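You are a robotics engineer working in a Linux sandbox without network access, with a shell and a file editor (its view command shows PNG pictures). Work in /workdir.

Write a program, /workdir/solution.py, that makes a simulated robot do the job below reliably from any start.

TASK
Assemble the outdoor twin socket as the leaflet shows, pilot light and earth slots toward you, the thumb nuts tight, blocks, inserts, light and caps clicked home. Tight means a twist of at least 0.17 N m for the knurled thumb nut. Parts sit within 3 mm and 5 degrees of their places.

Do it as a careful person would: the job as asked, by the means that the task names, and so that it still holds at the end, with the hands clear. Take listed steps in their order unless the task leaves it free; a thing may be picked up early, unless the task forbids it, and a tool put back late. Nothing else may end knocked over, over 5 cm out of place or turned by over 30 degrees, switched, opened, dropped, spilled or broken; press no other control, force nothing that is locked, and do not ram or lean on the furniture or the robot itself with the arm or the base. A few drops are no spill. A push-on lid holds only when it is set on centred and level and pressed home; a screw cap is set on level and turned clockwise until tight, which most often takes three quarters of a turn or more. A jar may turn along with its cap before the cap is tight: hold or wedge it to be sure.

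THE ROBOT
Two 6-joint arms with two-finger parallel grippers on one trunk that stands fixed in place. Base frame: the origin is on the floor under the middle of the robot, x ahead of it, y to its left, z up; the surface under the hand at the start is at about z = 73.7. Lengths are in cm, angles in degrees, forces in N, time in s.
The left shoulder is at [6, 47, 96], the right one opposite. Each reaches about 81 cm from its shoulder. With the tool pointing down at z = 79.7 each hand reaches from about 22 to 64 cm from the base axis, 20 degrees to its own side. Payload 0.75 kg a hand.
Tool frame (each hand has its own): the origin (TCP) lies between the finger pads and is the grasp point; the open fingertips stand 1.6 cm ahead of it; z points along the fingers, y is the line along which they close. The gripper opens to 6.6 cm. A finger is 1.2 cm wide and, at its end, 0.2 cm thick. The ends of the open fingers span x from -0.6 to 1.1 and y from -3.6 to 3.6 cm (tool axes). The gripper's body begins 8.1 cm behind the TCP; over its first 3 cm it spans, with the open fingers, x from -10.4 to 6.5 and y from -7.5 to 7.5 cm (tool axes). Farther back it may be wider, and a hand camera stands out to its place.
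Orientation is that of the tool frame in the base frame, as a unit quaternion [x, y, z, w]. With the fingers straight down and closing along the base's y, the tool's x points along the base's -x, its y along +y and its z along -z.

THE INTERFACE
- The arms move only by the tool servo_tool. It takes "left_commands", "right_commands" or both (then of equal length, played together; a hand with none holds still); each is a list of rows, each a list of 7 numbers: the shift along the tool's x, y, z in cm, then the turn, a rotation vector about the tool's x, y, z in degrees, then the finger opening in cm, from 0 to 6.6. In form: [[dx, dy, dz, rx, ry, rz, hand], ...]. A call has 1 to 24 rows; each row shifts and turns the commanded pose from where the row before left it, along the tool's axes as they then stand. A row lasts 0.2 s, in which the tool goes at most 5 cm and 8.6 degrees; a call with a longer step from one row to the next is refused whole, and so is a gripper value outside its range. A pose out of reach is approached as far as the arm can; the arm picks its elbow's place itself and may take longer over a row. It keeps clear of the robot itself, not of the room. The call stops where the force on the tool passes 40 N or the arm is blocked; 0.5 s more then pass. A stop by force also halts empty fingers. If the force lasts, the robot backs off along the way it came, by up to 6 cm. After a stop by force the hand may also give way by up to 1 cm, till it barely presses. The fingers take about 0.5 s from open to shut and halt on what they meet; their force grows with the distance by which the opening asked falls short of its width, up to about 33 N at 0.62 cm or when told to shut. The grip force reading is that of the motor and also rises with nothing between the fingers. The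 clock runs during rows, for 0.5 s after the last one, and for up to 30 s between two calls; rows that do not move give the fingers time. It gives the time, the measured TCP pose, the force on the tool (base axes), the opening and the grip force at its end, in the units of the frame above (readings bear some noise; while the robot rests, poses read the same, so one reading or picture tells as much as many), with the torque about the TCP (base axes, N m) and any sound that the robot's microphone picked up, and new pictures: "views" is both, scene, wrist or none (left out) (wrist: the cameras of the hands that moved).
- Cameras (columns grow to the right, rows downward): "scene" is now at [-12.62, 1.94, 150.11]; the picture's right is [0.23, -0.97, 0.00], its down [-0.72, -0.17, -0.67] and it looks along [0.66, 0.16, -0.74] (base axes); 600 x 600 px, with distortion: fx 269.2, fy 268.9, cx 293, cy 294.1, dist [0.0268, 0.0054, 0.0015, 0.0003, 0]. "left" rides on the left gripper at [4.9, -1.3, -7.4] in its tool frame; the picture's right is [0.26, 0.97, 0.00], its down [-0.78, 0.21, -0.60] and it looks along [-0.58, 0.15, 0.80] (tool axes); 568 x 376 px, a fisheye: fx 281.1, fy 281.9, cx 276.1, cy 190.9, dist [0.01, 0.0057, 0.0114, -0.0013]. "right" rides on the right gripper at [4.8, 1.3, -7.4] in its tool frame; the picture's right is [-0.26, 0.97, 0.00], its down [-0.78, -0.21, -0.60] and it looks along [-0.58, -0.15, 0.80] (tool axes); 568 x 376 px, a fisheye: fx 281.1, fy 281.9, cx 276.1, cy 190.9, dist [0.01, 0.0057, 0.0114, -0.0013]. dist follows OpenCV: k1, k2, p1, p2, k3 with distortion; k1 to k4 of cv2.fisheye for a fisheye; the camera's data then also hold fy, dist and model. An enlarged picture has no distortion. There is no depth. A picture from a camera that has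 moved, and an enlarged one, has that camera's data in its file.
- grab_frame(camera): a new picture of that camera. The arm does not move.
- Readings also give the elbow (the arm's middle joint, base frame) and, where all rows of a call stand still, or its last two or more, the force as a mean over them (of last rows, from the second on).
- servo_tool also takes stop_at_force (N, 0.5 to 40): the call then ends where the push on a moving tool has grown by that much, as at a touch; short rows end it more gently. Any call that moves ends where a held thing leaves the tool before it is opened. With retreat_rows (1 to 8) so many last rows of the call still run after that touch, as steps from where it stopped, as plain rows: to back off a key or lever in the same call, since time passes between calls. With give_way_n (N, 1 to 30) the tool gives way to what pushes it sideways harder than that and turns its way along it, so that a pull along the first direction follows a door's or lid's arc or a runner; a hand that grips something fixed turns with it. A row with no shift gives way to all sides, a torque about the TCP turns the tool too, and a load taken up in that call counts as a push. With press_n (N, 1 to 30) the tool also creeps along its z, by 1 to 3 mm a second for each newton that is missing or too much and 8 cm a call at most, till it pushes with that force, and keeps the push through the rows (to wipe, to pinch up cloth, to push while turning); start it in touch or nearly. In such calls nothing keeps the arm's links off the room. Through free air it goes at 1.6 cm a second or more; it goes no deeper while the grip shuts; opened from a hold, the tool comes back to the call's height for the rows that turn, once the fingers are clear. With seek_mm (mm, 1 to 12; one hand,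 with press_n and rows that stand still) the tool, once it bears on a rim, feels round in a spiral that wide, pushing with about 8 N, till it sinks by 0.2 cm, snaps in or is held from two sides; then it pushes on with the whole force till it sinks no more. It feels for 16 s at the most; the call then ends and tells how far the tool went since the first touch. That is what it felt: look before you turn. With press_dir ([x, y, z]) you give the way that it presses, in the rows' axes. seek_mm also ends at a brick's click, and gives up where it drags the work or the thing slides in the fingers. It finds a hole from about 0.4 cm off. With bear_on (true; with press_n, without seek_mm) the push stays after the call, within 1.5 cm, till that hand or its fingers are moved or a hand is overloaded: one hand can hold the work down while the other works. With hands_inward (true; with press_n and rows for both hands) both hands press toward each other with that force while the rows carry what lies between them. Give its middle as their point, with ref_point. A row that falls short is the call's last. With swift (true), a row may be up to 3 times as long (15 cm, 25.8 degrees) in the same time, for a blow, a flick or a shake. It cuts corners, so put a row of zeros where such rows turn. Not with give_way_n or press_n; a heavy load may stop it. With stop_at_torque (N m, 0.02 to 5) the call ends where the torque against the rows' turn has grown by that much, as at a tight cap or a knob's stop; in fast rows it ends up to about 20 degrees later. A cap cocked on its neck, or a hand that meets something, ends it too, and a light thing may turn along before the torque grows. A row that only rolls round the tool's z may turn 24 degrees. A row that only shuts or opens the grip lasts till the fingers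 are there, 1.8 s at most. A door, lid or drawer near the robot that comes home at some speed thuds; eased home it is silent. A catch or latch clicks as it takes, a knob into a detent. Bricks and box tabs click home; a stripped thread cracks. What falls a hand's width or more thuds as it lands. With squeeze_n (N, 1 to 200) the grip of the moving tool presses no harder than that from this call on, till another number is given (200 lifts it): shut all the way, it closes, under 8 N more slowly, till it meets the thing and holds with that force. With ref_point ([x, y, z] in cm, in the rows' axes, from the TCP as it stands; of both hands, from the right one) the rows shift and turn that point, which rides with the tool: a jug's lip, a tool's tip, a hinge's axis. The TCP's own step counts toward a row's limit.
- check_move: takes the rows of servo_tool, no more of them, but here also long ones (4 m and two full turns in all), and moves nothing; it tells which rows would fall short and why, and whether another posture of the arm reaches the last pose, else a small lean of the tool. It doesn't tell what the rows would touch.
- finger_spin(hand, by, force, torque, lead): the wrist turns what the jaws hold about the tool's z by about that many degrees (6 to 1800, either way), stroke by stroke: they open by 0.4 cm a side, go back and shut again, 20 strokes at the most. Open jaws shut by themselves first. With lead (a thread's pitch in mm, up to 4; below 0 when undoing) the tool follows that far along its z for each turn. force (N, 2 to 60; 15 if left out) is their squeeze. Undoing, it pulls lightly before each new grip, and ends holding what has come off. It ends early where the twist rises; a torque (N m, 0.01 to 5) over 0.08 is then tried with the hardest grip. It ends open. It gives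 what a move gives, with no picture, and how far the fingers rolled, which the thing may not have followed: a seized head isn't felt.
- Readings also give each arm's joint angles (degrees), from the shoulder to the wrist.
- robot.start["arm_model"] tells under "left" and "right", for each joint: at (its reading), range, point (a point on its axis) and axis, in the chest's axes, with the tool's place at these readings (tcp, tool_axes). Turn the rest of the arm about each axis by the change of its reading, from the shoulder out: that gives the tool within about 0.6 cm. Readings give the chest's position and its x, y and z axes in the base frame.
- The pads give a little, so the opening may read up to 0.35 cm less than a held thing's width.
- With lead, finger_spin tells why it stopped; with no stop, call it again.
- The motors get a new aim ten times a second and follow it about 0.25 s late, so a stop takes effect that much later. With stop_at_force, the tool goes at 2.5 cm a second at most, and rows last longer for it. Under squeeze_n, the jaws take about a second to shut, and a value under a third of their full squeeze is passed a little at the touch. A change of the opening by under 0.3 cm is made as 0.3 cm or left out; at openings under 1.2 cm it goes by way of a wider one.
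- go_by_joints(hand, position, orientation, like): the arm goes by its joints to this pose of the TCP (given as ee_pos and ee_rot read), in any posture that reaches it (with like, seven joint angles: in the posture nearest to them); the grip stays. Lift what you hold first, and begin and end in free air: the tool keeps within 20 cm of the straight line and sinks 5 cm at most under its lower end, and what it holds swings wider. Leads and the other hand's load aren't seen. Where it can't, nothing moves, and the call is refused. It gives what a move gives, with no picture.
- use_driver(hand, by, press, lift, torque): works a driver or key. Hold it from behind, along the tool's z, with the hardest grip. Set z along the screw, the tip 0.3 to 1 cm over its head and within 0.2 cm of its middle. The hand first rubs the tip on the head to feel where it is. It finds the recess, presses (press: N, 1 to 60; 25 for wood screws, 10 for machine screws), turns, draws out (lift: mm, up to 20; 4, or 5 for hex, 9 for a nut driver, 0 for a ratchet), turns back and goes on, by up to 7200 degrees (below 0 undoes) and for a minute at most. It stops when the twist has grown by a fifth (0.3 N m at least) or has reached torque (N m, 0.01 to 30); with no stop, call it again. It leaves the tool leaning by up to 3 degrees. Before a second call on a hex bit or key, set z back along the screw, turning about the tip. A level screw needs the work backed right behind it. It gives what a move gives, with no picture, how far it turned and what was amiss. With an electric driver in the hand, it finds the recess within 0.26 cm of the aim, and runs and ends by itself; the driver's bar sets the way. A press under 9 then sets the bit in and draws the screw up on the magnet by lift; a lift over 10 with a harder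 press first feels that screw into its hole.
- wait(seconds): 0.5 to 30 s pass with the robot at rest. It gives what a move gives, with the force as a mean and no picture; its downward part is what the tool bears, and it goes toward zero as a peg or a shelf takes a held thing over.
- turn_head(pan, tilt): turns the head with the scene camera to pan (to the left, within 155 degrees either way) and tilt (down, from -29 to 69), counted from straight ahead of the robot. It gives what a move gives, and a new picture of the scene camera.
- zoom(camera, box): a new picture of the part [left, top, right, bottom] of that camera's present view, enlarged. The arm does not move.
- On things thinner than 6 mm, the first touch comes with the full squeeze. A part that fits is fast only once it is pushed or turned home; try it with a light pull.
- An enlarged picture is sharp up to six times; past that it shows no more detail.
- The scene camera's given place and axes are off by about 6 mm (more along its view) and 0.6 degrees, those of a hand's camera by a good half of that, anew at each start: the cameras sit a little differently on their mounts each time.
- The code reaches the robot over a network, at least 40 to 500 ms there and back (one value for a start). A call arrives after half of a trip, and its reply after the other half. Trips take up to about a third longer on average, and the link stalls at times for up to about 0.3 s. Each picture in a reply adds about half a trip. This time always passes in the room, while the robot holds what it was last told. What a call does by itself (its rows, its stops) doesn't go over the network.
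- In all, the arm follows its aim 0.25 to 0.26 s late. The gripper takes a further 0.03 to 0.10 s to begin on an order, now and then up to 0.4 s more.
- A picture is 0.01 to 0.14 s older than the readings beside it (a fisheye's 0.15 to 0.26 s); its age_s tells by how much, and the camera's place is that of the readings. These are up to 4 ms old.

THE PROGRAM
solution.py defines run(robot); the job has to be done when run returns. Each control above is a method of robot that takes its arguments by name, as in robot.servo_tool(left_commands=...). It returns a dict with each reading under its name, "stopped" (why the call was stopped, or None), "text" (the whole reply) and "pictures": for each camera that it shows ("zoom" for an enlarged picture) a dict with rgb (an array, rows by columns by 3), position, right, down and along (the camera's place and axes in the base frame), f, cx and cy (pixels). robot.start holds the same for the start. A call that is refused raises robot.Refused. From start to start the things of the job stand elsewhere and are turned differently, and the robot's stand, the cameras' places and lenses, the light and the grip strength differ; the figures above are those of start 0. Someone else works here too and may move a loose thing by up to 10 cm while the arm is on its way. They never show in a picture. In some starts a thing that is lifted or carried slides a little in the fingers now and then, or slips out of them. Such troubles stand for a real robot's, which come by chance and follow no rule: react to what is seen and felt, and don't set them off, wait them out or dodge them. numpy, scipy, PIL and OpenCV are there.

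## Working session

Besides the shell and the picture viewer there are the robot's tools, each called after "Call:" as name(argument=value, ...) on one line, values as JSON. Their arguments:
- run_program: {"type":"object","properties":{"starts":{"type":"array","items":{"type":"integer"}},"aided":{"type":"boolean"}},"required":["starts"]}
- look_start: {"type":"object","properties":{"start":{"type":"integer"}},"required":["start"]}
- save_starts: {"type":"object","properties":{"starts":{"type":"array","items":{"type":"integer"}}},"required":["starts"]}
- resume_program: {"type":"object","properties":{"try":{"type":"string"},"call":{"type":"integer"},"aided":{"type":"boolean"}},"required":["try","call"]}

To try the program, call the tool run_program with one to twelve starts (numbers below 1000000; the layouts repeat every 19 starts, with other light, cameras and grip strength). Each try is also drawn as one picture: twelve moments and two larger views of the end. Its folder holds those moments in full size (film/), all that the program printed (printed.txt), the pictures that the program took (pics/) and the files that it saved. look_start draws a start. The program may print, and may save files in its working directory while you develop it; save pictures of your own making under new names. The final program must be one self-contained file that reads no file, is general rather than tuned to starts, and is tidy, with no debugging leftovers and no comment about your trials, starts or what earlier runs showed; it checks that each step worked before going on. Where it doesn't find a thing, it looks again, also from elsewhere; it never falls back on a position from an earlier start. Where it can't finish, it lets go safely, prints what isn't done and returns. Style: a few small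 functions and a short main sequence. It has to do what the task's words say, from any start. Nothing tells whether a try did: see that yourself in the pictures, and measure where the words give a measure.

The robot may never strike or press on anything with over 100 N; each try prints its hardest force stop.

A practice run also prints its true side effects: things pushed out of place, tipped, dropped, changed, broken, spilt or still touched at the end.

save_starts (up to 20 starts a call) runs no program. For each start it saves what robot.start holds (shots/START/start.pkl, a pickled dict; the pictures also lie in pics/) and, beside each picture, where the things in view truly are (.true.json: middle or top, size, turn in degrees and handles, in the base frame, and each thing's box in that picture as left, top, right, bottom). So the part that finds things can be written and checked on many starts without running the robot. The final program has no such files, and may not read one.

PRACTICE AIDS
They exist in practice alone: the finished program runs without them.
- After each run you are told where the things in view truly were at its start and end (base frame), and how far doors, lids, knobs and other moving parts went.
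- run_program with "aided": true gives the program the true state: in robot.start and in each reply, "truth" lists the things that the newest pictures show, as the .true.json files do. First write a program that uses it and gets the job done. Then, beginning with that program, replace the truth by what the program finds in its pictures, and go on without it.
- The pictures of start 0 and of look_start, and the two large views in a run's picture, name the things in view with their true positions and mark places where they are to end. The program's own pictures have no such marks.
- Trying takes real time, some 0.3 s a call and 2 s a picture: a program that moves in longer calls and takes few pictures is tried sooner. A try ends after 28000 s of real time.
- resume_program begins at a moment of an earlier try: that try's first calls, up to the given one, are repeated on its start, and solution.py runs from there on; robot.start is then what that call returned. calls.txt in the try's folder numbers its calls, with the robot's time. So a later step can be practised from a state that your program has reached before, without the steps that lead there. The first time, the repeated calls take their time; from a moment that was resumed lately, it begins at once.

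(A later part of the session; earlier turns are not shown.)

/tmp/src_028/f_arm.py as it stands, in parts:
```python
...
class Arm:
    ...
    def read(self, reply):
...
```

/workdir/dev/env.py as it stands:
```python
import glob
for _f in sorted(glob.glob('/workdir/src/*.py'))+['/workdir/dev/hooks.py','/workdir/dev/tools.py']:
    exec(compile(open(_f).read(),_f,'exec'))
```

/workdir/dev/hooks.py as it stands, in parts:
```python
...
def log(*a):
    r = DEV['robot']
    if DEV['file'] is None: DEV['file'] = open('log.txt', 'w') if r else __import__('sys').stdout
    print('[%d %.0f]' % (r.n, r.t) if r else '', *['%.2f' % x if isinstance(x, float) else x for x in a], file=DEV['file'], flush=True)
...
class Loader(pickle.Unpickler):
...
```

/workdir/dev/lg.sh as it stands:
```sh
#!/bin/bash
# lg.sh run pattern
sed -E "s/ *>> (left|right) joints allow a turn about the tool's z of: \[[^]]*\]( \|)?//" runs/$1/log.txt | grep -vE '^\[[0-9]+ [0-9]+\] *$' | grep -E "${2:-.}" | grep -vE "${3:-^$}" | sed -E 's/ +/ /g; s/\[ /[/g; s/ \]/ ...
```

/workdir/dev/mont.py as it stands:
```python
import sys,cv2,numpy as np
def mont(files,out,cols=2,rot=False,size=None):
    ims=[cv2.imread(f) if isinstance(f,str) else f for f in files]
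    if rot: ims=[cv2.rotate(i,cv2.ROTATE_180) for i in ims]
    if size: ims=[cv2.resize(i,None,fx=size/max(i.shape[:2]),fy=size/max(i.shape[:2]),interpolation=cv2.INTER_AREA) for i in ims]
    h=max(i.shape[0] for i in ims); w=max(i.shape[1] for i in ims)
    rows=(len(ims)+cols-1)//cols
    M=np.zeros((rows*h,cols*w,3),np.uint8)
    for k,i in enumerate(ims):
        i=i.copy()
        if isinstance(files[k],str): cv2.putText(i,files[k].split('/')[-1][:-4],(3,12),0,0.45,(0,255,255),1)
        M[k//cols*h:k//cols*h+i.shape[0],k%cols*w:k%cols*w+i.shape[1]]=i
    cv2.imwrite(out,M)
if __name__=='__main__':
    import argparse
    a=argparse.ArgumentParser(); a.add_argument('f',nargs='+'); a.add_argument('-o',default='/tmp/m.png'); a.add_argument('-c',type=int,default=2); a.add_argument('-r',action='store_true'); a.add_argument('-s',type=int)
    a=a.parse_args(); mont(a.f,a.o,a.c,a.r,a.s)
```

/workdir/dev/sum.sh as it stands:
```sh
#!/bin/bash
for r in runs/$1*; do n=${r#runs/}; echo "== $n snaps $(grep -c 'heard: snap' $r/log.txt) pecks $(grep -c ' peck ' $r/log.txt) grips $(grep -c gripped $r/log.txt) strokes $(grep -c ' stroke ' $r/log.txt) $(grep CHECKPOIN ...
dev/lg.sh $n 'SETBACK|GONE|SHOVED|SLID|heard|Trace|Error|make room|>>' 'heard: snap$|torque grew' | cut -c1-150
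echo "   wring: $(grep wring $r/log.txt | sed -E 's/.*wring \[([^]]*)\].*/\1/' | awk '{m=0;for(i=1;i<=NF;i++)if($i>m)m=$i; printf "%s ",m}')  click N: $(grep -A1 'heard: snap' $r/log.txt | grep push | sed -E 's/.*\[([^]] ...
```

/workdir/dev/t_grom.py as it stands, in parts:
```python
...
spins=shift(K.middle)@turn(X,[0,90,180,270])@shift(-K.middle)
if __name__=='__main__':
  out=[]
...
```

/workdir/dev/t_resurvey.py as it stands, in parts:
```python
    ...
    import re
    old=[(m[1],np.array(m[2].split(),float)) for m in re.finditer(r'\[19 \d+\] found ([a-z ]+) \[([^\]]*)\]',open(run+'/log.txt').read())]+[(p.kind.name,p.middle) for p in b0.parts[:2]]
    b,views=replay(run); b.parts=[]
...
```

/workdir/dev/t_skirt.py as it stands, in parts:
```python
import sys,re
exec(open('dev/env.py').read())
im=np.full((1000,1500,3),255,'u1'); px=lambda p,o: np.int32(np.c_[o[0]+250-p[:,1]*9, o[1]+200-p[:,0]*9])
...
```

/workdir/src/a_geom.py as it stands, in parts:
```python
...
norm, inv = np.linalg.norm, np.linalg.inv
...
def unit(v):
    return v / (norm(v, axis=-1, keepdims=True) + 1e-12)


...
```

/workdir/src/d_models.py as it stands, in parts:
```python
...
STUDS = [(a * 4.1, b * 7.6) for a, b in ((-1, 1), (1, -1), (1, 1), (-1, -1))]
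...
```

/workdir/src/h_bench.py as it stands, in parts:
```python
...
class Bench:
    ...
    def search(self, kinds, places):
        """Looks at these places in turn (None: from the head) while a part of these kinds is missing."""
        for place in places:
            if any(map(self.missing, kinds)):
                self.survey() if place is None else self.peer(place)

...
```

Call:
run_program(starts=[97,121,122,123,124,125,126,127,128,129], aided=true)

```text
start 97: the program ran to its end; ended at 1885 s after 936 calls; force stops 0; side effects: none; picture: runs/032_start97/film.png
truly, at the start (base frame, cm): orange gasket middle [43.8, 25.8, 75.5], turned -97.0 degrees; blue socket panel middle [58.7, 24.0, 76.2], turned -97.0 degrees; grey cable grommet middle [34.3, -36.4, 74.6], turned 180.0 degrees; grey cable grommet middle [58.5, -39.9, 74.6], turned 29.0 degrees; red terminal block middle [31.6, -15.3, 74.8], turned 106.0 degrees; blue terminal block middle [35.1, -20.3, 74.8], turned 119.0 degrees; green terminal block middle [35.4, -14.5, 75.2], turned -97.0 degrees; knurled thumb nut middle [35.6, -1.8, 74.7], turned -8.0 degrees; knurled thumb nut middle [55.9, 13.0, 74.7], turned -61.0 degrees; knurled thumb nut middle [47.1, -22.4, 74.7], turned -84.0 degrees; knurled thumb nut middle [39.4, -31.6, 74.7], turned -160.0 degrees; cream socket insert middle [59.4, -12.2, 75.7], turned -80.0 degrees; grey weather cap middle [45.5, -39.0, 74.3], turned -114.0 degrees; cream socket insert middle [38.2, -37.5, 74.7], turned 84.0 degrees; grey weather cap middle [42.9, -15.7, 75.3], turned -110.0 degrees; red pilot light middle [46.6, -30.4, 74.8], turned 172.0 degrees
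truly, at the end (base frame, cm): orange gasket middle [48.4, 0.0, 80.1], turned 80.0 degrees; blue socket panel middle [48.4, 0.0, 81.3], turned -100.0 degrees; grey cable grommet middle [49.7, 8.3, 78.2], turned -100.0 degrees; grey cable grommet middle [46.9, -8.2, 78.2], turned 81.0 degrees; red terminal block middle [49.1, 4.4, 75.6], turned -100.0 degrees; blue terminal block middle [48.4, 0.1, 75.6], turned 80.0 degrees; green terminal block middle [47.6, -4.3, 75.6], turned -100.0 degrees; knurled thumb nut middle [53.7, 6.9, 81.8], turned 39.0 degrees; knurled thumb nut middle [45.6, 8.3, 81.8], turned -101.0 degrees; knurled thumb nut middle [51.1, -8.1, 81.8], turned -20.0 degrees; knurled thumb nut middle [43.0, -6.7, 81.8], turned -35.0 degrees; grey weather cap middle [48.9, 3.0, 82.4], turned 96.0 degrees; cream socket insert middle [48.9, 3.0, 81.6], turned -100.0 degrees; grey weather cap middle [47.9, -2.9, 82.4], turned 127.0 degrees; red pilot light middle [44.8, 0.6, 81.3], turned -114.0 degrees; white face plate middle [48.8, -70.0, 74.8], turned -97.0 degrees

start 121: the program ran to its end; ended at 2651 s after 1218 calls; force stops 0; side effects: none; picture: runs/032_start121/film.png
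truly, at the start (base frame, cm): orange gasket middle [41.3, 30.8, 76.8], turned -92.0 degrees; blue socket panel middle [56.3, 30.2, 77.5], turned -92.0 degrees; grey cable grommet middle [55.0, -14.8, 76.9], turned -41.0 degrees; grey cable grommet middle [32.9, -0.6, 76.9], turned -38.0 degrees; red terminal block middle [32.0, -15.1, 76.1], turned 21.0 degrees; blue terminal block middle [35.7, -22.0, 76.5], turned -92.0 degrees; green terminal block middle [36.1, -10.0, 76.5], turned -92.0 degrees; knurled thumb nut middle [61.9, -10.1, 76.0], turned 143.0 degrees; knurled thumb nut middle [41.8, -32.8, 75.0], turned 106.0 degrees; knurled thumb nut middle [49.3, -19.6, 76.0], turned -92.0 degrees; knurled thumb nut middle [47.9, -23.4, 76.0], turned 74.0 degrees; cream socket insert middle [63.3, 5.9, 77.0], turned 122.0 degrees; grey weather cap middle [57.6, -25.4, 76.6], turned -92.0 degrees; cream socket insert middle [33.1, -31.0, 76.0], turned -76.0 degrees; grey weather cap middle [36.6, 7.9, 76.6], turned 12.0 degrees; red pilot light middle [40.3, -25.6, 76.1], turned -104.0 degrees
truly, at the end (base frame, cm): orange gasket middle [50.3, 6.5, 81.4], turned -92.0 degrees; blue socket panel middle [50.3, 6.4, 82.6], turned -92.0 degrees; grey cable grommet middle [50.0, -1.9, 79.6], turned -93.0 degrees; red terminal block middle [50.5, 10.9, 77.0], turned 88.0 degrees; blue terminal block middle [50.3, 6.5, 77.0], turned -93.0 degrees; green terminal block middle [50.2, 2.1, 77.0], turned -92.0 degrees; knurled thumb nut middle [46.5, 14.2, 83.1], turned 15.0 degrees; knurled thumb nut middle [45.9, -1.0, 83.1], turned 52.0 degrees; knurled thumb nut middle [54.1, -1.3, 83.1], turned 6.0 degrees; knurled thumb nut middle [54.7, 13.9, 83.1], turned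 131.0 degrees; cream socket insert middle [50.2, 3.4, 83.0], turned -92.0 degrees; grey weather cap middle [50.4, 9.4, 83.7], turned -178.0 degrees; cream socket insert middle [50.4, 9.4, 83.0], turned -92.0 degrees; grey weather cap middle [50.2, 3.4, 83.7], turned -153.0 degrees; red pilot light middle [46.7, 6.6, 82.6], turned 151.0 degrees; white face plate middle [54.0, -64.3, 76.1], turned -92.0 degrees

start 122: the program ran to its end; ended at 2203 s after 1105 calls; force stops 0; side effects: none; picture: runs/032_start122/film.png
truly, at the start (base frame, cm): orange gasket middle [37.1, 27.8, 77.0], turned -87.0 degrees; blue socket panel middle [52.1, 28.7, 77.8], turned -87.0 degrees; grey cable grommet middle [50.8, -14.3, 77.1], turned 51.0 degrees; grey cable grommet middle [35.1, -35.0, 76.1], turned -71.0 degrees; red terminal block middle [34.0, -22.7, 76.4], turned 153.0 degrees; blue terminal block middle [33.1, -15.4, 76.4], turned -83.0 degrees; green terminal block middle [31.9, -27.9, 76.4], turned 169.0 degrees; knurled thumb nut middle [37.7, 15.9, 76.2], turned 131.0 degrees; knurled thumb nut middle [58.8, 11.7, 76.2], turned 41.0 degrees; knurled thumb nut middle [50.0, -21.5, 76.2], turned -87.0 degrees; knurled thumb nut middle [50.2, -29.3, 76.2], turned -108.0 degrees; cream socket insert middle [57.4, -8.2, 77.3], turned 25.0 degrees; grey weather cap middle [63.0, -26.2, 76.9], turned 25.0 degrees; cream socket insert middle [39.4, -7.7, 77.3], turned 44.0 degrees; grey weather cap middle [59.6, 0.9, 76.9], turned 22.0 degrees; red pilot light middle [43.9, -30.0, 76.4], turned -15.0 degrees
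truly, at the end (base frame, cm): orange gasket middle [48.6, 4.3, 81.6], turned -87.0 degrees; blue socket panel middle [48.6, 4.3, 82.9], turned -87.0 degrees; grey cable grommet middle [49.0, -4.0, 79.8], turned 93.0 degrees; red terminal block middle [48.4, 8.7, 77.2], turned 94.0 degrees; blue terminal block middle [48.6, 4.4, 77.2], turned 93.0 degrees; green terminal block middle [48.8, 0.0, 77.2], turned -87.0 degrees; knurled thumb nut middle [44.1, 11.7, 83.3], turned -81.0 degrees; knurled thumb nut middle [52.3, 12.2, 83.3], turned -128.0 degrees; knurled thumb nut middle [53.1, -3.0, 83.3], turned -124.0 degrees; knurled thumb nut middle [44.9, -3.5, 83.3], turned -39.0 degrees; cream socket insert middle [48.8, 1.3, 83.2], turned -87.0 degrees; grey weather cap middle [48.5, 7.3, 84.0], turned -154.0 degrees; cream socket insert middle [48.5, 7.3, 83.2], turned -87.0 degrees; grey weather cap middle [48.8, 1.3, 84.0], turned -46.0 degrees; red pilot light middle [45.0, 4.1, 82.9], turned 149.0 degrees

start 123: the program ran to its end; ended at 2055 s after 1143 calls; force stops 0; side effects: none; picture: runs/032_start123/film.png
truly, at the start (base frame, cm): orange gasket middle [37.5, 29.2, 77.0], turned -87.0 degrees; blue socket panel middle [52.4, 29.9, 77.7], turned -87.0 degrees; grey cable grommet middle [44.7, 16.9, 77.1], turned 48.0 degrees; grey cable grommet middle [33.9, 3.7, 77.1], turned -15.0 degrees; red terminal block middle [32.8, -27.1, 76.3], turned -54.0 degrees; blue terminal block middle [35.3, -23.1, 76.3], turned 176.0 degrees; green terminal block middle [37.1, -13.4, 76.3], turned 91.0 degrees; knurled thumb nut middle [33.8, 17.5, 76.2], turned 110.0 degrees; knurled thumb nut middle [36.8, -6.4, 76.2],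 turned -105.0 degrees; knurled thumb nut middle [40.6, -25.7, 76.2], turned 170.0 degrees; knurled thumb nut middle [45.7, -19.9, 76.2], turned 107.0 degrees; cream socket insert middle [64.1, -32.5, 76.2], turned 39.0 degrees; grey weather cap middle [49.6, -31.9, 76.5], turned 12.0 degrees; cream socket insert middle [49.6, -14.0, 77.2], turned -68.0 degrees; grey weather cap middle [34.4, 9.5, 76.8], turned -87.0 degrees; red pilot light middle [49.6, -19.4, 76.3], turned -78.0 degrees
truly, at the end (base frame, cm): orange gasket middle [48.7, 5.7, 81.6], turned -88.0 degrees; blue socket panel middle [48.7, 5.7, 82.8], turned -88.0 degrees; grey cable grommet middle [48.3, 14.1, 79.8], turned 92.0 degrees; grey cable grommet middle [49.0, -2.6, 79.8], turned 92.0 degrees; red terminal block middle [48.5, 10.1, 77.1], turned 93.0 degrees; blue terminal block middle [48.7, 5.8, 77.1], turned 93.0 degrees; green terminal block middle [48.9, 1.4, 77.1], turned 93.0 degrees; knurled thumb nut middle [44.3, 13.2, 83.3], turned -127.0 degrees; knurled thumb nut middle [53.1, -1.7, 83.3], turned 23.0 degrees; knurled thumb nut middle [44.9, -2.0, 83.3], turned -97.0 degrees; knurled thumb nut middle [52.5, 13.5, 83.3], turned -133.0 degrees; grey weather cap middle [48.6, 8.7, 83.9], turned 175.0 degrees; grey weather cap middle [48.9, 2.7, 83.9], turned 77.0 degrees; red pilot light middle [45.1, 5.6, 82.8], turned -140.0 degrees; white face plate middle [58.3, -64.5, 76.3], turned -87.0 degrees

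start 124: the program ran to its end; ended at 2573 s after 1259 calls; force stops 0; side effects: none; picture: runs/032_start124/film.png
truly, at the start (base frame, cm): orange gasket middle [45.2, 27.6, 75.8], turned -94.0 degrees; blue socket panel middle [60.1, 26.5, 76.5], turned -94.0 degrees; grey cable grommet middle [44.5, -8.5, 75.9], turned 79.0 degrees; grey cable grommet middle [52.0, -35.8, 74.9], turned 170.0 degrees; red terminal block middle [32.9, -26.4, 75.1], turned 115.0 degrees; blue terminal block middle [38.4, -19.1, 75.1], turned 132.0 degrees; green terminal block middle [34.4, -20.9, 75.1], turned -89.0 degrees; knurled thumb nut middle [40.3, 3.3, 75.0], turned 123.0 degrees; knurled thumb nut middle [62.3, -27.8, 75.0], turned 123.0 degrees; knurled thumb nut middle [51.6, -23.0, 75.0], turned -94.0 degrees; knurled thumb nut middle [51.2, -28.0, 75.0], turned -94.0 degrees; cream socket insert middle [64.6, -2.6, 76.0], turned 143.0 degrees; grey weather cap middle [37.9, -3.3, 75.6], turned -114.0 degrees; cream socket insert middle [63.1, -20.1, 76.0], turned 60.0 degrees; grey weather cap middle [37.4, 11.1, 75.6], turned -176.0 degrees; red pilot light middle [46.5, -31.2, 75.1], turned -98.0 degrees
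truly, at the end (base frame, cm): orange gasket middle [50.5, 3.8, 80.4], turned 89.0 degrees; blue socket panel middle [50.4, 3.9, 81.6], turned -91.0 degrees; grey cable grommet middle [50.3, -4.5, 78.5], turned -91.0 degrees; red terminal block middle [50.5, 8.3, 75.9], turned -91.0 degrees; blue terminal block middle [50.5, 3.9, 75.9], turned 89.0 degrees; green terminal block middle [50.4, -0.5, 75.9], turned -91.0 degrees; knurled thumb nut middle [46.5, 11.6, 82.1], turned -63.0 degrees; knurled thumb nut middle [54.7, 11.4, 82.1], turned -139.0 degrees; knurled thumb nut middle [54.4, -3.8, 82.1], turned 53.0 degrees; knurled thumb nut middle [46.2, -3.6, 82.1], turned -10.0 degrees; cream socket insert middle [50.4, 0.9, 81.9], turned -91.0 degrees; grey weather cap middle [50.4, 0.9, 82.7], turned -110.0 degrees; grey weather cap middle [50.4, 6.9, 82.7], turned -37.0 degrees; red pilot light middle [46.8, 4.0, 81.6], turned 160.0 degrees; white face plate middle [54.8, -67.9, 75.1], turned -94.0 degrees

start 125: the program ran to its end; ended at 1486 s after 747 calls; force stops 0; side effects: none; picture: runs/032_start125/film.png
truly, at the start (base frame, cm): orange gasket middle [43.4, 28.5, 77.4], turned -92.0 degrees; blue socket panel middle [58.4, 27.9, 78.1], turned -92.0 degrees; grey cable grommet middle [65.3, 12.6, 77.5], turned -127.0 degrees; grey cable grommet middle [37.0, -10.2, 77.5], turned 73.0 degrees; red terminal block middle [37.9, -18.3, 77.1], turned -92.0 degrees; blue terminal block middle [34.1, -22.7, 76.7], turned -83.0 degrees; green terminal block middle [34.7, -13.8, 76.7], turned 84.0 degrees; knurled thumb nut middle [66.3, -16.0, 75.6], turned 84.0 degrees; knurled thumb nut middle [43.7, -34.3, 75.6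], turned 143.0 degrees; knurled thumb nut middle [49.9, -21.2, 76.6], turned 47.0 degrees; knurled thumb nut middle [51.0, -26.9, 76.6], turned -92.0 degrees; cream socket insert middle [67.7, -33.0, 76.6], turned 50.0 degrees; grey weather cap middle [59.5, -27.7, 77.2], turned -92.0 degrees; cream socket insert middle [45.7, -12.8, 77.6], turned -175.0 degrees; grey weather cap middle [38.5, 15.7, 77.2], turned 92.0 degrees; red pilot light middle [45.3, -29.5, 76.7], turned 71.0 degrees
truly, at the end (base frame, cm): orange gasket middle [52.4, 4.1, 82.0], turned 87.0 degrees; blue socket panel middle [52.4, 4.1, 83.2], turned -93.0 degrees; grey cable grommet middle [52.8, 12.5, 80.1], turned -93.0 degrees; grey cable grommet middle [52.0, -4.2, 80.1], turned -93.0 degrees; red terminal block middle [52.6, 8.5, 77.5], turned -93.0 degrees; blue terminal block middle [52.4, 4.1, 77.5], turned 87.0 degrees; green terminal block middle [52.2, -0.3, 77.5], turned 87.0 degrees; knurled thumb nut middle [48.7, 11.9, 83.7], turned 93.0 degrees; knurled thumb nut middle [43.7, -34.3, 75.6], turned 143.0 degrees; knurled thumb nut middle [70.3, -1.3, 75.6], turned 34.0 degrees; knurled thumb nut middle [51.0, -26.9, 76.6], turned -93.0 degrees; cream socket insert middle [67.7, -33.0, 76.6], turned 50.0 degrees; grey weather cap middle [59.5, -27.7, 77.2], turned -93.0 degrees; cream socket insert middle [45.7, -12.8, 77.6], turned -175.0 degrees; grey weather cap middle [38.5, 15.7, 77.2], turned 92.0 degrees; red pilot light middle [44.8, -29.5, 76.7], turned 161.0 degrees
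Giving up: no grasp takes it to its place.

start 126: the program ran to its end; ended at 2117 s after 1032 calls; force stops 0; side effects: none; picture: runs/032_start126/film.png
truly, at the start (base frame, cm): orange gasket middle [36.4, 27.6, 76.7], turned -88.0 degrees; blue socket panel middle [51.4, 28.1, 77.5], turned -88.0 degrees; grey cable grommet middle [62.8, -5.9, 76.4], turned 111.0 degrees; grey cable grommet middle [52.7, -9.7, 76.8], turned -25.0 degrees; red terminal block middle [34.6, -30.3, 76.1], turned 101.0 degrees; blue terminal block middle [31.4, -13.3, 76.1], turned 101.0 degrees; green terminal block middle [34.6, -13.5, 76.5], turned -88.0 degrees; knurled thumb nut middle [59.3, 8.4, 75.9], turned -74.0 degrees; knurled thumb nut middle [43.6, -11.2, 75.9], turned 171.0 degrees; knurled thumb nut middle [46.3, -22.9, 75.9], turned 156.0 degrees; knurled thumb nut middle [44.4, -30.1, 75.9], turned 22.0 degrees; cream socket insert middle [58.1, 1.0, 77.0], turned 56.0 degrees; grey weather cap middle [57.6, -21.3, 76.6], turned 141.0 degrees; cream socket insert middle [64.2, -31.3, 76.0], turned 176.0 degrees; grey weather cap middle [34.4, 9.8, 76.6], turned -137.0 degrees; red pilot light middle [40.1, -22.4, 76.1], turned -112.0 degrees
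truly, at the end (base frame, cm): orange gasket middle [47.4, 4.1, 81.3], turned -87.0 degrees; blue socket panel middle [47.4, 4.0, 82.6], turned -87.0 degrees; grey cable grommet middle [47.8, -4.3, 79.5], turned -88.0 degrees; red terminal block middle [47.2, 8.4, 76.9], turned 93.0 degrees; blue terminal block middle [47.4, 4.0, 76.9], turned 93.0 degrees; green terminal block middle [47.6, -0.4, 76.9], turned -88.0 degrees; knurled thumb nut middle [43.0, 11.5, 83.0], turned 30.0 degrees; knurled thumb nut middle [51.8, -3.4, 83.0], turned 125.0 degrees; knurled thumb nut middle [51.2, 11.8, 83.0], turned -67.0 degrees; knurled thumb nut middle [43.6, -3.7, 83.0], turned 175.0 degrees; cream socket insert middle [47.5, 1.0, 82.9], turned -87.0 degrees; grey weather cap middle [47.2, 7.0, 83.7], turned 127.0 degrees; grey weather cap middle [47.5, 1.0, 83.7], turned 59.0 degrees; red pilot light middle [43.8, 3.8, 82.6], turned 109.0 degrees; white face plate middle [56.7, -66.2, 76.0], turned -88.0 degrees

start 127: the program ran to its end; ended at 2238 s after 1150 calls; force stops 0; side effects: none; picture: runs/032_start127/film.png
truly, at the start (base frame, cm): orange gasket middle [38.0, 24.6, 77.2], turned -86.0 degrees; blue socket panel middle [53.0, 25.6, 78.0], turned -86.0 degrees; grey cable grommet middle [49.4, -14.9, 77.3], turned 155.0 degrees; grey cable grommet middle [43.7, -12.9, 77.3], turned 111.0 degrees; red terminal block middle [35.4, -23.5, 76.6], turned -63.0 degrees; blue terminal block middle [37.6, -33.3, 76.6], turned 117.0 degrees; green terminal block middle [37.1, -19.2, 76.6], turned -108.0 degrees; knurled thumb nut middle [52.7, -41.3, 75.4], turned 121.0 degrees; knurled thumb nut middle [60.5, 5.0, 76.4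], turned -80.0 degrees; knurled thumb nut middle [46.9, -33.6, 76.4], turned 123.0 degrees; knurled thumb nut middle [51.7, -27.9, 76.4], turned -89.0 degrees; cream socket insert middle [62.6, -1.1, 77.5], turned -40.0 degrees; grey weather cap middle [62.8, -28.1, 77.0], turned -86.0 degrees; cream socket insert middle [62.8, -15.4, 77.5], turned -101.0 degrees; grey weather cap middle [37.8, -4.4, 77.0], turned 48.0 degrees; red pilot light middle [44.2, -25.7, 76.6], turned 172.0 degrees
truly, at the end (base frame, cm): orange gasket middle [49.8, 1.3, 81.8], turned 94.0 degrees; blue socket panel middle [49.8, 1.3, 83.1], turned -86.0 degrees; grey cable grommet middle [50.4, -6.9, 80.0], turned 94.0 degrees; grey cable grommet middle [49.2, 9.7, 80.0], turned 94.0 degrees; red terminal block middle [49.5, 5.8, 77.4], turned 94.0 degrees; blue terminal block middle [49.8, 1.4, 77.4], turned 94.0 degrees; green terminal block middle [50.1, -3.0, 77.4], turned 94.0 degrees; knurled thumb nut middle [46.2, -6.5, 83.5], turned -142.0 degrees; knurled thumb nut middle [45.2, 8.7, 83.5], turned -151.0 degrees; knurled thumb nut middle [53.3, 9.2, 83.5], turned 117.0 degrees; knurled thumb nut middle [54.4, -5.9, 83.5], turned -139.0 degrees; cream socket insert middle [50.0, -1.7, 83.4], turned -86.0 degrees; grey weather cap middle [49.6, 4.3, 84.1], turned -71.0 degrees; grey weather cap middle [50.0, -1.7, 84.1], turned 166.0 degrees; red pilot light middle [46.2, 1.1, 83.0], turned -144.0 degrees

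start 128: the program ran to its end; ended at 2203 s after 1120 calls; force stops 0; side effects: none; picture: runs/032_start128/film.png
truly, at the start (base frame, cm): orange gasket middle [34.2, 32.0, 77.4], turned -89.0 degrees; blue socket panel middle [49.2, 32.2, 78.2], turned -89.0 degrees; grey cable grommet middle [26.8, -5.2, 77.5], turned 131.0 degrees; grey cable grommet middle [57.7, -12.6, 77.5], turned 146.0 degrees; red terminal block middle [32.1, -13.2, 76.8], turned 55.0 degrees; blue terminal block middle [27.0, -14.4, 76.8], turned 159.0 degrees; green terminal block middle [26.9, -26.0, 76.8], turned 134.0 degrees; knurled thumb nut middle [57.6, -24.1, 76.6], turned -94.0 degrees; knurled thumb nut middle [29.2, 3.2, 76.6], turned -147.0 degrees; knurled thumb nut middle [43.2, -20.7, 76.6], turned 164.0 degrees; knurled thumb nut middle [39.2, -18.4, 76.6], turned 106.0 degrees; cream socket insert middle [36.4, -31.1, 76.7], turned 163.0 degrees; grey weather cap middle [51.3, -16.4, 77.2], turned 157.0 degrees; cream socket insert middle [54.0, -0.9, 77.7], turned 156.0 degrees; grey weather cap middle [57.2, 12.3, 77.2], turned -162.0 degrees; red pilot light middle [37.7, -24.6, 76.8], turned -29.0 degrees
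truly, at the end (base frame, cm): orange gasket middle [44.5, 8.1, 82.0], turned -89.0 degrees; blue socket panel middle [44.5, 8.1, 83.3], turned -89.0 degrees; grey cable grommet middle [44.5, 16.4, 80.2], turned 91.0 degrees; grey cable grommet middle [44.6, -0.2, 80.2], turned 91.0 degrees; red terminal block middle [44.5, 12.5, 77.6], turned 91.0 degrees; blue terminal block middle [44.5, 8.1, 77.6], turned -89.0 degrees; green terminal block middle [44.6, 3.7, 77.6], turned -89.0 degrees; knurled thumb nut middle [40.5, 0.5, 83.7], turned -40.0 degrees; knurled thumb nut middle [40.4, 15.7, 83.7], turned -26.0 degrees; knurled thumb nut middle [48.6, 15.8, 83.7], turned -25.0 degrees; knurled thumb nut middle [48.7, 0.6, 83.7], turned -73.0 degrees; cream socket insert middle [44.5, 11.1, 83.6], turned -90.0 degrees; grey weather cap middle [44.5, 11.1, 84.3], turned 172.0 degrees; cream socket insert middle [44.5, 5.1, 83.6], turned -90.0 degrees; grey weather cap middle [44.5, 5.1, 84.3], turned 153.0 degrees; red pilot light middle [40.9, 8.0, 83.2], turned 152.0 degrees

start 129: the program ran to its end; ended at 1909 s after 1002 calls; force stops 0; side effects: none; picture: runs/032_start129/film.png
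truly, at the start (base frame, cm): orange gasket middle [42.3, 25.1, 77.2], turned -97.0 degrees; blue socket panel middle [57.2, 23.3, 77.9], turned -97.0 degrees; grey cable grommet middle [41.5, -20.7, 77.3], turned -61.0 degrees; grey cable grommet middle [62.5, -18.9, 76.3], turned -161.0 degrees; red terminal block middle [28.0, -30.7, 76.5], turned 50.0 degrees; blue terminal block middle [32.3, -21.2, 76.5], turned -147.0 degrees; green terminal block middle [29.1, -15.7, 76.5], turned 39.0 degrees; knurled thumb nut middle [29.9, -9.9, 76.4], turned 139.0 degrees; knurled thumb nut middle [36.2, -33.2, 76.4], turned 124.0 degrees; knurled thumb nut middle [45.7, -30.7, 76.4], turned -97.0 degrees; cream socket insert middle [41.7, -37.4, 76.9], turned -115.0 degrees; grey weather cap middle [54.1, -32.2, 77.0], turned -97.0 degrees; cream socket insert middle [54.2, -20.9, 77.4], turned 127.0 degrees; grey weather cap middle [37.8, 2.9, 77.0], turned 65.0 degrees; red pilot light middle [42.2, -30.5, 76.5], turned 44.0 degrees; blue socket housing middle [49.4, 0.1, 79.6], turned -97.0 degrees
truly, at the end (base frame, cm): orange gasket middle [49.5, 0.2, 81.8], turned 83.0 degrees; blue socket panel middle [49.5, 0.2, 83.0], turned -97.0 degrees; grey cable grommet middle [48.5, -8.1, 80.0], turned 83.0 degrees; red terminal block middle [50.0, 4.6, 77.3], turned 84.0 degrees; blue terminal block middle [49.5, 0.2, 77.3], turned -97.0 degrees; green terminal block middle [49.0, -4.2, 77.3], turned 83.0 degrees; knurled thumb nut middle [52.7, -7.8, 83.5], turned -70.0 degrees; knurled thumb nut middle [46.3, 8.2, 83.5], turned -85.0 degrees; knurled thumb nut middle [44.5, -6.9, 83.5], turned -104.0 degrees; knurled thumb nut middle [54.4, 7.3, 83.5],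 turned -24.0 degrees; cream socket insert middle [49.8, 3.2, 83.3], turned -97.0 degrees; grey weather cap middle [49.8, 3.2, 84.1], turned 53.0 degrees; grey weather cap middle [49.1, -2.8, 84.1], turned 140.0 degrees; red pilot light middle [45.9, 0.6, 83.0], turned -142.0 degrees; white face plate middle [47.5, -70.7, 76.5], turned -97.0 degrees
```

```bash
cd /workdir; dev/sum.sh 032 | cut -c1-130 | sed 's/; the commanded.*//'
```

```text
== 032_start121 snaps 8 pecks 16 grips 27 strokes 68 [1152 2508] CHECKPOINT 15 cap cpu 308
[1089 2395] #344_held 0.73 [-0.2 -0.06 0.35 2.45 -1.71 0.31] n 91 w 1.44 SLID
[1163 2538] SETBACK it is not where it was 
   wring: 0.24 0.27 0.26 0.33   click N: 22 21 16 22 28 21 18 19 
== 032_start122 snaps 8 pecks 26 grips 28 strokes 55 [1047 2094] CHECKPOINT 15 cap cpu 230
[97 222] #031_held 0.81 [0.03 0.02 0.03 11.9 0.89 6.55] n 167 w 5.76 SLID
[920 1861] >> stopped in row 3 (right hand): the held thing left the tool
[920 1861] SETBACK stopped in row 3 (right hand): the held thing left the tool
[930 1876] GONE insert [-9.86 -11.87 6.3] True
   wring: 0.31 0.26 0.29 0.28   click N: 30 22 23 20 20 20 21 25 
== 032_start123 snaps 8 pecks 17 grips 28 strokes 55 [1112 1996] CHECKPOINT 15 cap cpu 255
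[255 461] SETBACK something lies in the way 
[376 649] SETBACK it is not in the fingers 
[393 659] GONE grommet [-17.37 -34.5 1.06] True
   wring: 0.33 0.36 0.29 0.37   click N: 22 22 16 21 18 16 20 18 
== 032_start124 snaps 8 pecks 28 grips 28 strokes 68 [1232 2524] CHECKPOINT 15 cap cpu 305
[143 333] SETBACK it is not in the fingers
[165 349] GONE insert [11.65 -4.4 2.58] True
[181 404] #055_held 0.78 [-0.21 0.01 0.07 -6.18 0.98 -1.81] n 247 w 4.41 SLID
[1070 2214] SETBACK it is not where it was 
   wring: 0.27 0.33 0.26 0.35   click N: 20 17 17 17 19 21 21 16 
== 032_start125 snaps 3 pecks 9 grips 16 strokes 9 [560 1111] CHECKPOINT 8 nut cpu 161
[166 368] #053_held 0.71 [-0.04 0.01 0.27 0.32 3.52 0.49] n 207 w 2.51 SLID
[478 930] SETBACK it is not where it was 
[491 942] GONE nut [-14.91 -0.2 0.62] False
[583 1155] SETBACK it is not in its seat 
[619 1205] SETBACK it is not where it was 
[630 1229] SETBACK no grasp takes it to its place 
[645 1262] SETBACK no grasp takes it to its place 
[660 1295] SETBACK no grasp takes it to its place 
[675 1329] SETBACK no grasp takes it to its place 
[690 1364] SETBACK no grasp takes it to its place 
[705 1398] SETBACK no grasp takes it to its place 
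[720 1431] SETBACK no grasp takes it to its place 
[735 1466] SETBACK no grasp takes it to its place 
   wring: 0.3   click N: 16 17 22 
== 032_start126 snaps 8 pecks 18 grips 26 strokes 48 [1002 2053] CHECKPOINT 15 cap cpu 237
[95 232] SETBACK it is not where it was
[127 280] #036_held 0.75 [-0.02 0.04 -0.01 -0.74 -0.22 10.02] n 256 w 4.48 SLID
   wring: 0.31 0.32 0.4 0.36   click N: 18 21 17 20 20 22 14 18 
== 032_start127 snaps 8 pecks 18 grips 27 strokes 64 [1120 2185] CHECKPOINT 15 cap cpu 263
[88 217] #031_held 0.70 [0.04 0.03 0.11 -4.57 1.36 2.64] n 79 w 2.06 SLID
[114 278] #035_held 0.73 [-0.03 -0.02 -0. 4.83 0.06 -5.14] n 242 w 4.45 SLID
[400 802] >> stopped in row 4 (left hand): the held thing left the tool
[400 802] SETBACK stopped in row 4 (left hand): the held thing left the tool
[417 816] GONE gasket [-8.7 18.42 9.52] True
   wring: 0.28 0.32 0.32 0.3   click N: 24 25 22 18 22 25 18 17 
== 032_start128 snaps 8 pecks 30 grips 23 strokes 52 [1064 2099] CHECKPOINT 15 cap cpu 295
[382 761] SETBACK it is not where it was 
[908 1841] #284_held 0.86 [-0.03 0.01 0.09 -1.34 -0.58 6.62] n 135 w 4.40 SLID
   wring: 0.31 0.32 0.33 0.34   click N: 21 16 22 16 20 26 16 22 
== 032_start129 snaps 8 pecks 16 grips 23 strokes 56 [973 1858] CHECKPOINT 15 cap cpu 225
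[271 481] SETBACK no grasp takes it to its place 
[287 493] GONE grommet [12.56 -18.71 0.7] False
   wring: 0.31 0.31 0.28 0.3   click N: 25 22 22 21 18 20 15 18 
== 032_start97 snaps 8 pecks 19 grips 21 strokes 52 [907 1832] CHECKPOINT 15 cap cpu 237
[251 482] make room insert [-3.53 -38.86 0.7]
   wring: 0.3 0.39 0.33 0.34   click N: 18 14 21 20 27 15 19 17 
```

```bash
cd /workdir && dev/lg.sh 032_start125 . 'settle|_peer' | awk -F'[][ ]' '$2>=560 && $2<=632' | cut -c1-180; S=runs/032_start125/snaps; python dev/mont.py $(dev/lg.sh 032_start125 '#' _peer | awk -F'[][ #]+' -v S=$S '$2>=574 && $2<=630 {print S"/"$4".jpg"}' | head -8) -c 4 -s 400
```

```text
[560 1111] STEP 7 True
[560 1111] CHECKPOINT 8 nut cpu 161
[564 1124] #162_examine nut tilt 0 [0.39 0.73 0.2 0.45 0.18 0.53]
[564 1124] plan right cost 15.8 take 2.7 w 2.20 tilt 35 skew [-0. -0. 0.] [16. 55. 64. 37. 79. -125.]
[567 1131] #163_pick 0.74 105 [0.08 0.03 0.09 0.23 0.01 -0.01]
[570 1136] gripped 2.07 of 2.20 force 32.80 off [-0.06 0. 0.16 -0. -0.48 0.]
[572 1138] #164_held 0.66 [0.03 0.01 -0.1 0.3 1.33 -0.2] n 90 w 2.07 
[572 1138] place 20 24 13.11 [4.1 -7.6 7.1 0. 0. -60.] [33. 51. 58. 37. 44. -56.]
[575 1142] #165_held 0.67 [0.04 0.01 -0.06 -0.1 0.26 0.12] n 94 w 2.07 
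[575 1142] #166_box 0.67 468 [-0.13 -0.14 -0.05 -0.1 0.08 -0.04]
[577 1146] peck [0.08 0.07 0.1] [0.36 -0.08 0.1] [-3.9 -2.7 4.8]
[578 1146] #167_held 0.70 [-0.04 -0.01 0.05 -0.18 -0.25 0.11] n 89 w 2.07 
[578 1146] #168_box 0.63 258 [0.04 -0.01 -0.08 -0.22 0.07 -0.17]
[578 1146] seen [-0.05 0.13 0.13 0.39 0.25 0.19] T [-4.1 7.6 0.9] 93.0 0 [4.29 -7.29 1.4] -12.0 2 P [52.4, 4.1, 83.2] -93.0 0
[579 1151] first stroke 80 [0.34 0.31 0.64 0.47 -0.07 -69.89] [-3.4 -4.9 2.8] [-0.04 0.02 0.02]
[580 1152] limp [4.92 -7.68 8.22] [2.8 3.3 1.] [-0.03 0.05 -0.01]
[583 1155] #169_box 0.74 125 [0.02 -0.06 0.05 0.03 -0.16 -0.16]
[583 1155] #170_inspect nut 0.25 112 -0.15 [0.5 -0.1 0.68 0.98 3.92 5.09]
[583 1155] SETBACK it is not in its seat 
[599 1178] #171_box 0.65 446 [-0.04 -0.01 0.08 0.12 -0.03 0.1]
[599 1178] #172_inspect nut 0.33 75 0.01 [-0.28 0.09 -0.75 1.76 -2.49 -0.04]
[601 1181] #173_examine nut tilt 0 [-0.1 0.12 -0.1 0.13 -0.12 0.1]
[603 1187] #174_examine nut tilt 93 [0.09 0.44 0.05 0.46 -0.03 0.26]
[606 1192] #175_examine nut tilt 0 [-0.1 0.14 -0.11 0.24 -0.14 0.14]
[619 1205] found nut [18.19 -4.61 -0.36] tilt 0 score 0.48
[619 1205] SETBACK it is not where it was 
[630 1229] #177_examine nut tilt 0 [0.38 0.73 0.2 0.47 0.19 0.49]
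[630 1229] SETBACK no grasp takes it to its place 
```

View /tmp/m.png

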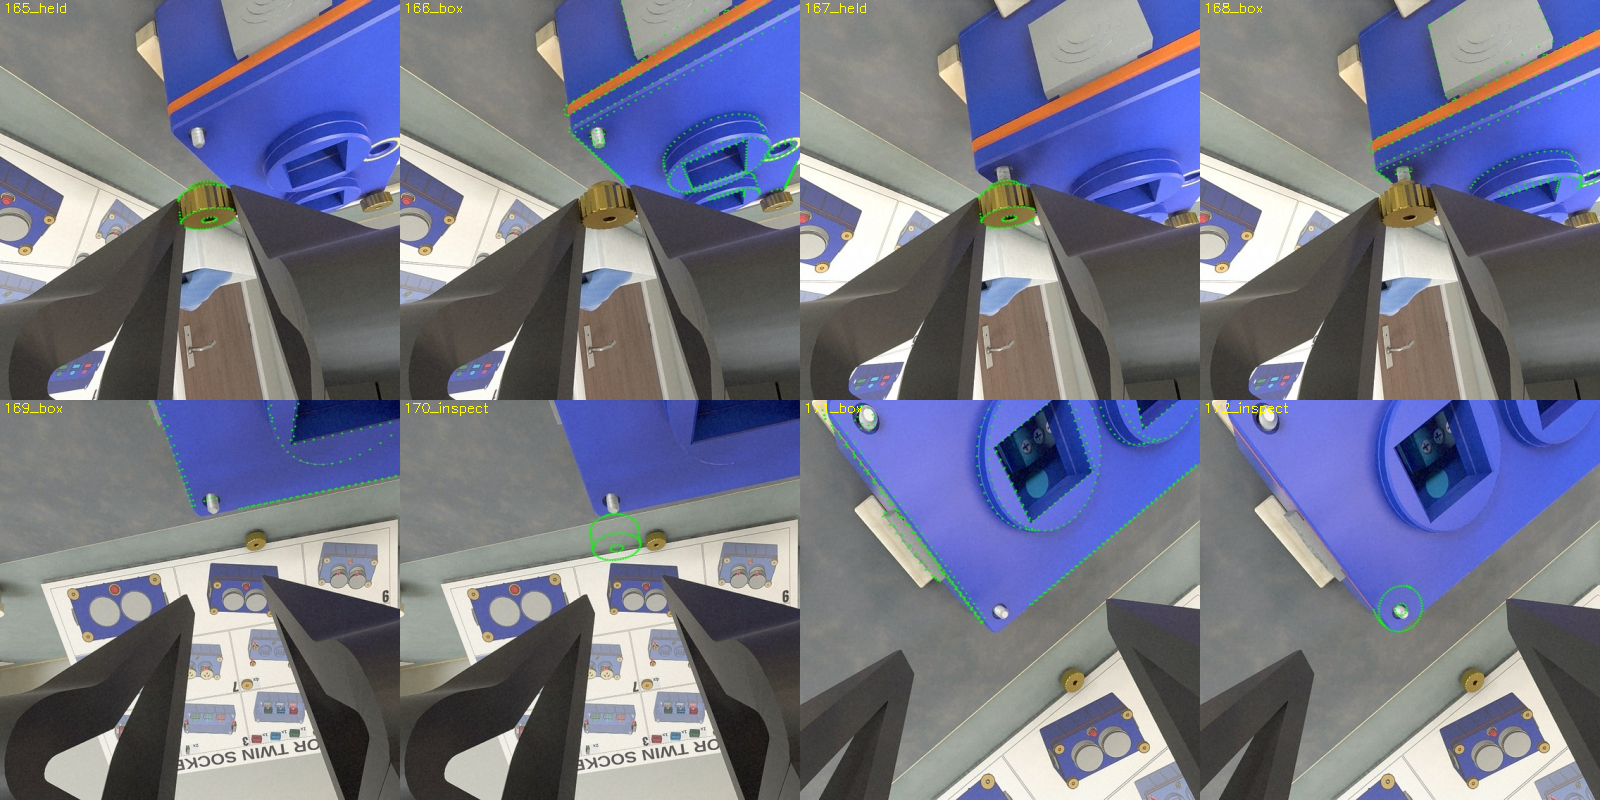

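```bash
cd /workdir && cat > dev/t_nutseat.py <<'E'
import re
exec(open('dev/env.py').read())
arr=lambda s: np.array(s.split(),float)
rows=[]
for fn in sorted(glob.glob('runs/02[459]*/log.txt')+glob.glob('runs/03[2-9]*/log.txt')+glob.glob('runs/04*/log.txt')):
    k=-1; cur=[]
    for l in open(fn):
        if 'CHECKPOINT' in l: k=int(l.split()[3])
        if not 7<=k<=10: continue
        m=re.search(r'#(\d+_held)',l)
        if m: held=fn[:-7]+'snaps/'+m.group(1)+'.pkl'
        if ' peck ' in l: peck=arr(re.findall(r'\[([^\]]*)\]',l)[1])
        if ' seen ' in l:
            g=[arr(x.replace(',',' ')) for x in re.findall(r'\[([^\]]*)\]',l)[1:]]
            T=[t-[*STUDS[k-7],0] for t in g[1:-1] if norm(t[:2]-STUDS[k-7])<2]
            rows.append(dict(run=fn[5:-8],k=k,held=held,peck=peck,seen=g[0],T=T[0] if T else np.full(3,np.nan),stroke=None,ok=None))
        if 'first stroke' in l: rows[-1]['stroke']=arr(re.findall(r'\[([^\]]*)\]',l)[1]); rows[-1]['ok']=1
        if 'SETBACK it is not in its seat' in l and rows: rows[-1]['ok']=0
pickle.dump(rows,open('/tmp/nutseat.pkl','wb'))
if __name__=='__main__':
  for k in range(7,11):
    R=[r for r in rows if r['k']==k and r['ok']]
    e=np.array([r['seen'][:2]-r['T'][:2] for r in R]); s=np.array([r['stroke'][:3] for r in R])
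    print(k,len(R),'err mean',np.nanmean(e,0),'sd',np.nanstd(e,0),'T sd',np.nanstd([r['T'] for r in R],0),'stroke mean',s.mean(0),'sd',s.std(0),'max xy',np.sort(norm(s[:,:2],axis=1))[-4:],'z',np.sort(s[:,2])[-4:])
  for r in rows:
    if not r['ok'] and '103' not in r['run'] and '102' not in r['run']: print(r['run'],r['k'],r['peck'],r['seen'][:3],r['T'],r['stroke'])
E
python dev/t_nutseat.py
```

```text
Traceback (most recent call last):
  File "/workdir/dev/t_nutseat.py", line 16, in <module>
    rows.append(dict(run=fn[5:-8],k=k,held=held,peck=peck,seen=g[0],T=T[0] if T else np.full(3,np.nan),stroke=None,ok=None))
                                                               ~^^^
IndexError: list index out of range
```

```bash
cd /workdir && sed -i "s/if ' seen ' in l:/if ' seen [' in l:/" dev/t_nutseat.py; python dev/t_nutseat.py
```

```text
7 31 err mean [ 0.01  -0.029] sd [0.084 0.093] T sd [0.062 0.068 0.037] stroke mean [-0.005  0.005  0.269] sd [0.043 0.064 0.041] max xy [0.125 0.142 0.17  0.172] z [0.33 0.33 0.34 0.36]
8 30 err mean [-0.028 -0.042] sd [0.098 0.111] T sd [0.076 0.089 0.045] stroke mean [-0.014 -0.007  0.419] sd [0.078 0.068 0.05 ] max xy [0.15  0.171 0.194 0.199] z [0.48 0.49 0.51 0.51]
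9 29 err mean [ 0.035 -0.019] sd [0.13  0.101] T sd [0.111 0.076 0.067] stroke mean [ 0.006 -0.039  0.264] sd [0.084 0.057 0.071] max xy [0.166 0.186 0.191 0.225] z [0.34 0.35 0.37 0.42]
10 29 err mean [ 0.027 -0.054] sd [0.101 0.085] T sd [0.083 0.052 0.237] stroke mean [-0.004 -0.022  0.343] sd [0.078 0.068 0.052] max xy [0.128 0.172 0.172 0.282] z [0.41 0.41 0.42 0.43]
024_start61 8 [ 0.21 -0.08  0.03] [-0.11 -0.11 -0.  ] [0.15 0.   1.3 ] None
024_start70 8 [ 0.03 -0.16  0.01] [ 0.1  -0.1   0.01] [-0.12  0.    1.3 ] None
024_start95 9 [-0.14 -0.03 -0.19] [ 0.1  -0.15 -0.25] [-0.13  0.07  1.3 ] None
024_start95 9 [-0.2   0.01 -0.24] [ 0.09 -0.2  -0.31] [0.  0.  1.3] None
024_start95 9 [ 0.02  0.11 -0.23] [-0.12 -0.06 -0.21] [0.21 0.18 1.4 ] None
024_start97 7 [ 0.09  0.03 -0.04] [-0.03 -0.17 -0.15] [0.04 0.06 1.3 ] None
025_start104 9 [-0.06  0.03 -0.18] [ 0.14  0.06 -0.23] [-0.03  0.06  1.3 ] None
025_start106 9 [ 0.04  0.13 -0.31] [ 0.08 -0.27 -0.32] [-0.06 -0.05  1.5 ] None
025_start107 9 [-0.18  0.07 -0.14] [ 0.15 -0.04 -0.18] [0.07 0.06 1.3 ] None
025_start112 10 [0.05 0.09 0.25] [ 0.05 -0.17  0.34] [0.06 0.06 2.4 ] None
025_start112 10 [0.16 0.09 0.3 ] [ 0.05 -0.13  0.3 ] [0.06 0.06 2.4 ] None
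025_start112 10 [-0.09  0.09  0.29] [ 0.09 -0.09  0.26] [-0.04  0.07  2.4 ] None
025_start112 10 [0.07 0.05 0.25] [ 0.03 -0.08  0.29] [0.06 0.06 2.4 ] None
025_start112 10 [ 0.08 -0.05 -0.01] [-0.15  0.05  0.02] [ 0.35 -0.16  2.7 ] None
025_start112 10 [0.1  0.04 0.02] [-0.09 -0.05  0.01] [ 0.36 -0.06  2.7 ] [ -0.07   0.09   0.53  -0.16   0.12 -69.78]
025_start113 8 [-0.01 -0.04 -0.01] [-0.03  0.17  0.02] [0.06 0.14 1.3 ] None
025_start113 8 [ 0.04 -0.12  0.04] [-0.05  0.21 -0.  ] [0.03 0.07 1.3 ] None
029_start105 9 [ 0.    0.07 -0.14] [ 0.15  0.02 -0.14] [0.07 0.07 1.4 ] None
029_start105 9 [ 0.07  0.06 -0.06] [ 0.24 -0.03 -0.08] [-0.03  0.07  1.5 ] None
029_start115 10 [ 0.02 -0.13 -0.11] [-0.16 -0.12 -0.05] [-0.1  -0.26  1.4 ] None
029_start118 10 [ 0.05 -0.04  0.04] [0.42 0.22 0.13] [0.06 0.42 1.5 ] None
032_start123 9 [-0.11 -0.   -0.24] [ 0.15  0.08 -0.2 ] [0.  0.  1.3] None
032_start124 9 [ 0.05 -0.04 -0.25] [-0.04 -0.17 -0.23] [-0.03  0.07  1.3 ] None
032_start124 9 [ 0.09  0.01 -0.07] [-0.02 -0.24 -0.05] [0.07 0.07 1.5 ] None
032_start125 8 [0.08 0.07 0.1 ] [-0.05  0.13  0.13] [0.19 0.31 1.4 ] [  0.34   0.31   0.64   0.47  -0.07 -69.89]
032_start127 9 [ 0.03  0.03 -0.2 ] [ 0.06 -0.16 -0.28] [-0.06  0.04  1.3 ] None
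032_start127 10 [ 0.17 -0.01 -0.09] [-0.08 -0.15 -0.06] [ 0.06 -0.04  1.5 ] None
```

```bash
cd /workdir && cat > /tmp/n2.py <<'E'
exec(open('dev/env.py').read())
rows=pickle.load(open('/tmp/nutseat.pkl','rb')); out=[]
for r in rows:
    if r['ok'] or '125' in r['run']:
        d=Loader(open(r['held'],'rb')).load(); ray=unit(d['items'][0][1][:3,3]-d['pose'][:3,3]); a=unit(ray[:2]); b=np.array([-a[1],a[0]])
        out.append((r['k'],np.degrees(np.arcsin(-ray[2])),r['seen'][:2]@a,r['seen'][:2]@b,r['seen'][2],r['T'][:2]@a,r['T'][:2]@b,r['T'][2],r['peck'][:2]@a,r['peck'][:2]@b))
        if not r['ok']: print('fail',np.array(out.pop()))
A=np.array(out)
for lo,hi in((0,25),(25,35),(35,50),(50,90)):
    m=(A[:,1]>lo)&(A[:,1]<=hi); print(lo,hi,m.sum(),np.bincount(A[m,0].astype(int))[7:],np.nanmean(A[m,2:],0),np.nanstd(A[m,2:],0))
print(A[norm(A[:,5:7],axis=1)>.19])
E
python /tmp/n2.py 2>&1 | cut -c1-200
```

```text
fail [ 8.    26.799  0.098  0.099  0.13   0.361 -0.047  1.4    0.097 -0.045]
0 25 2 [0 2] [ 0.048  0.017  0.04   0.197 -0.043  1.4   -0.035 -0.001] [0.079 0.011 0.08  0.148 0.021 0.1   0.076 0.005]
25 35 10 [0 8 2] [-0.026  0.001 -0.047  0.067 -0.032  1.34   0.02  -0.048] [0.054 0.059 0.064 0.086 0.058 0.066 0.069 0.036]
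35 50 34 [ 0 18 10  6] [ 0.001  0.001 -0.119 -0.008 -0.007  1.362  0.008 -0.021] [0.063 0.059 0.066 0.089 0.079 0.222 0.054 0.06 ]
50 90 73 [31  2 17 23] [-0.019 -0.016 -0.157  0.011 -0.007  1.315  0.005  0.022] [0.056 0.059 0.056 0.08  0.069 0.036 0.055 0.049]
[[ 7.    52.013  0.108  0.021 -0.1   -0.193  0.09   1.4   -0.077  0.05 ]
 [ 9.    63.424 -0.03   0.109 -0.14  -0.108 -0.169  1.4   -0.063 -0.01 ]
 [ 9.    43.193  0.041 -0.031 -0.31  -0.351  0.101  1.5   -0.055  0.093]
 [10.    57.758 -0.1   -0.005 -0.16   0.122 -0.147  1.3    0.029 -0.022]
 [ 9.    54.534  0.045  0.    -0.17  -0.175  0.097  1.4   -0.036  0.04 ]
 [ 8.    25.582 -0.071  0.092  0.11   0.283 -0.098  1.4    0.172 -0.091]
 [ 8.    23.332 -0.031  0.007  0.12   0.345 -0.022  1.5    0.041 -0.005]
 [ 9.    48.916 -0.088  0.067 -0.12  -0.18  -0.079  1.5   -0.074 -0.095]
 [ 9.    65.305 -0.043 -0.116 -0.25  -0.281 -0.038  1.4   -0.091  0.062]]
```

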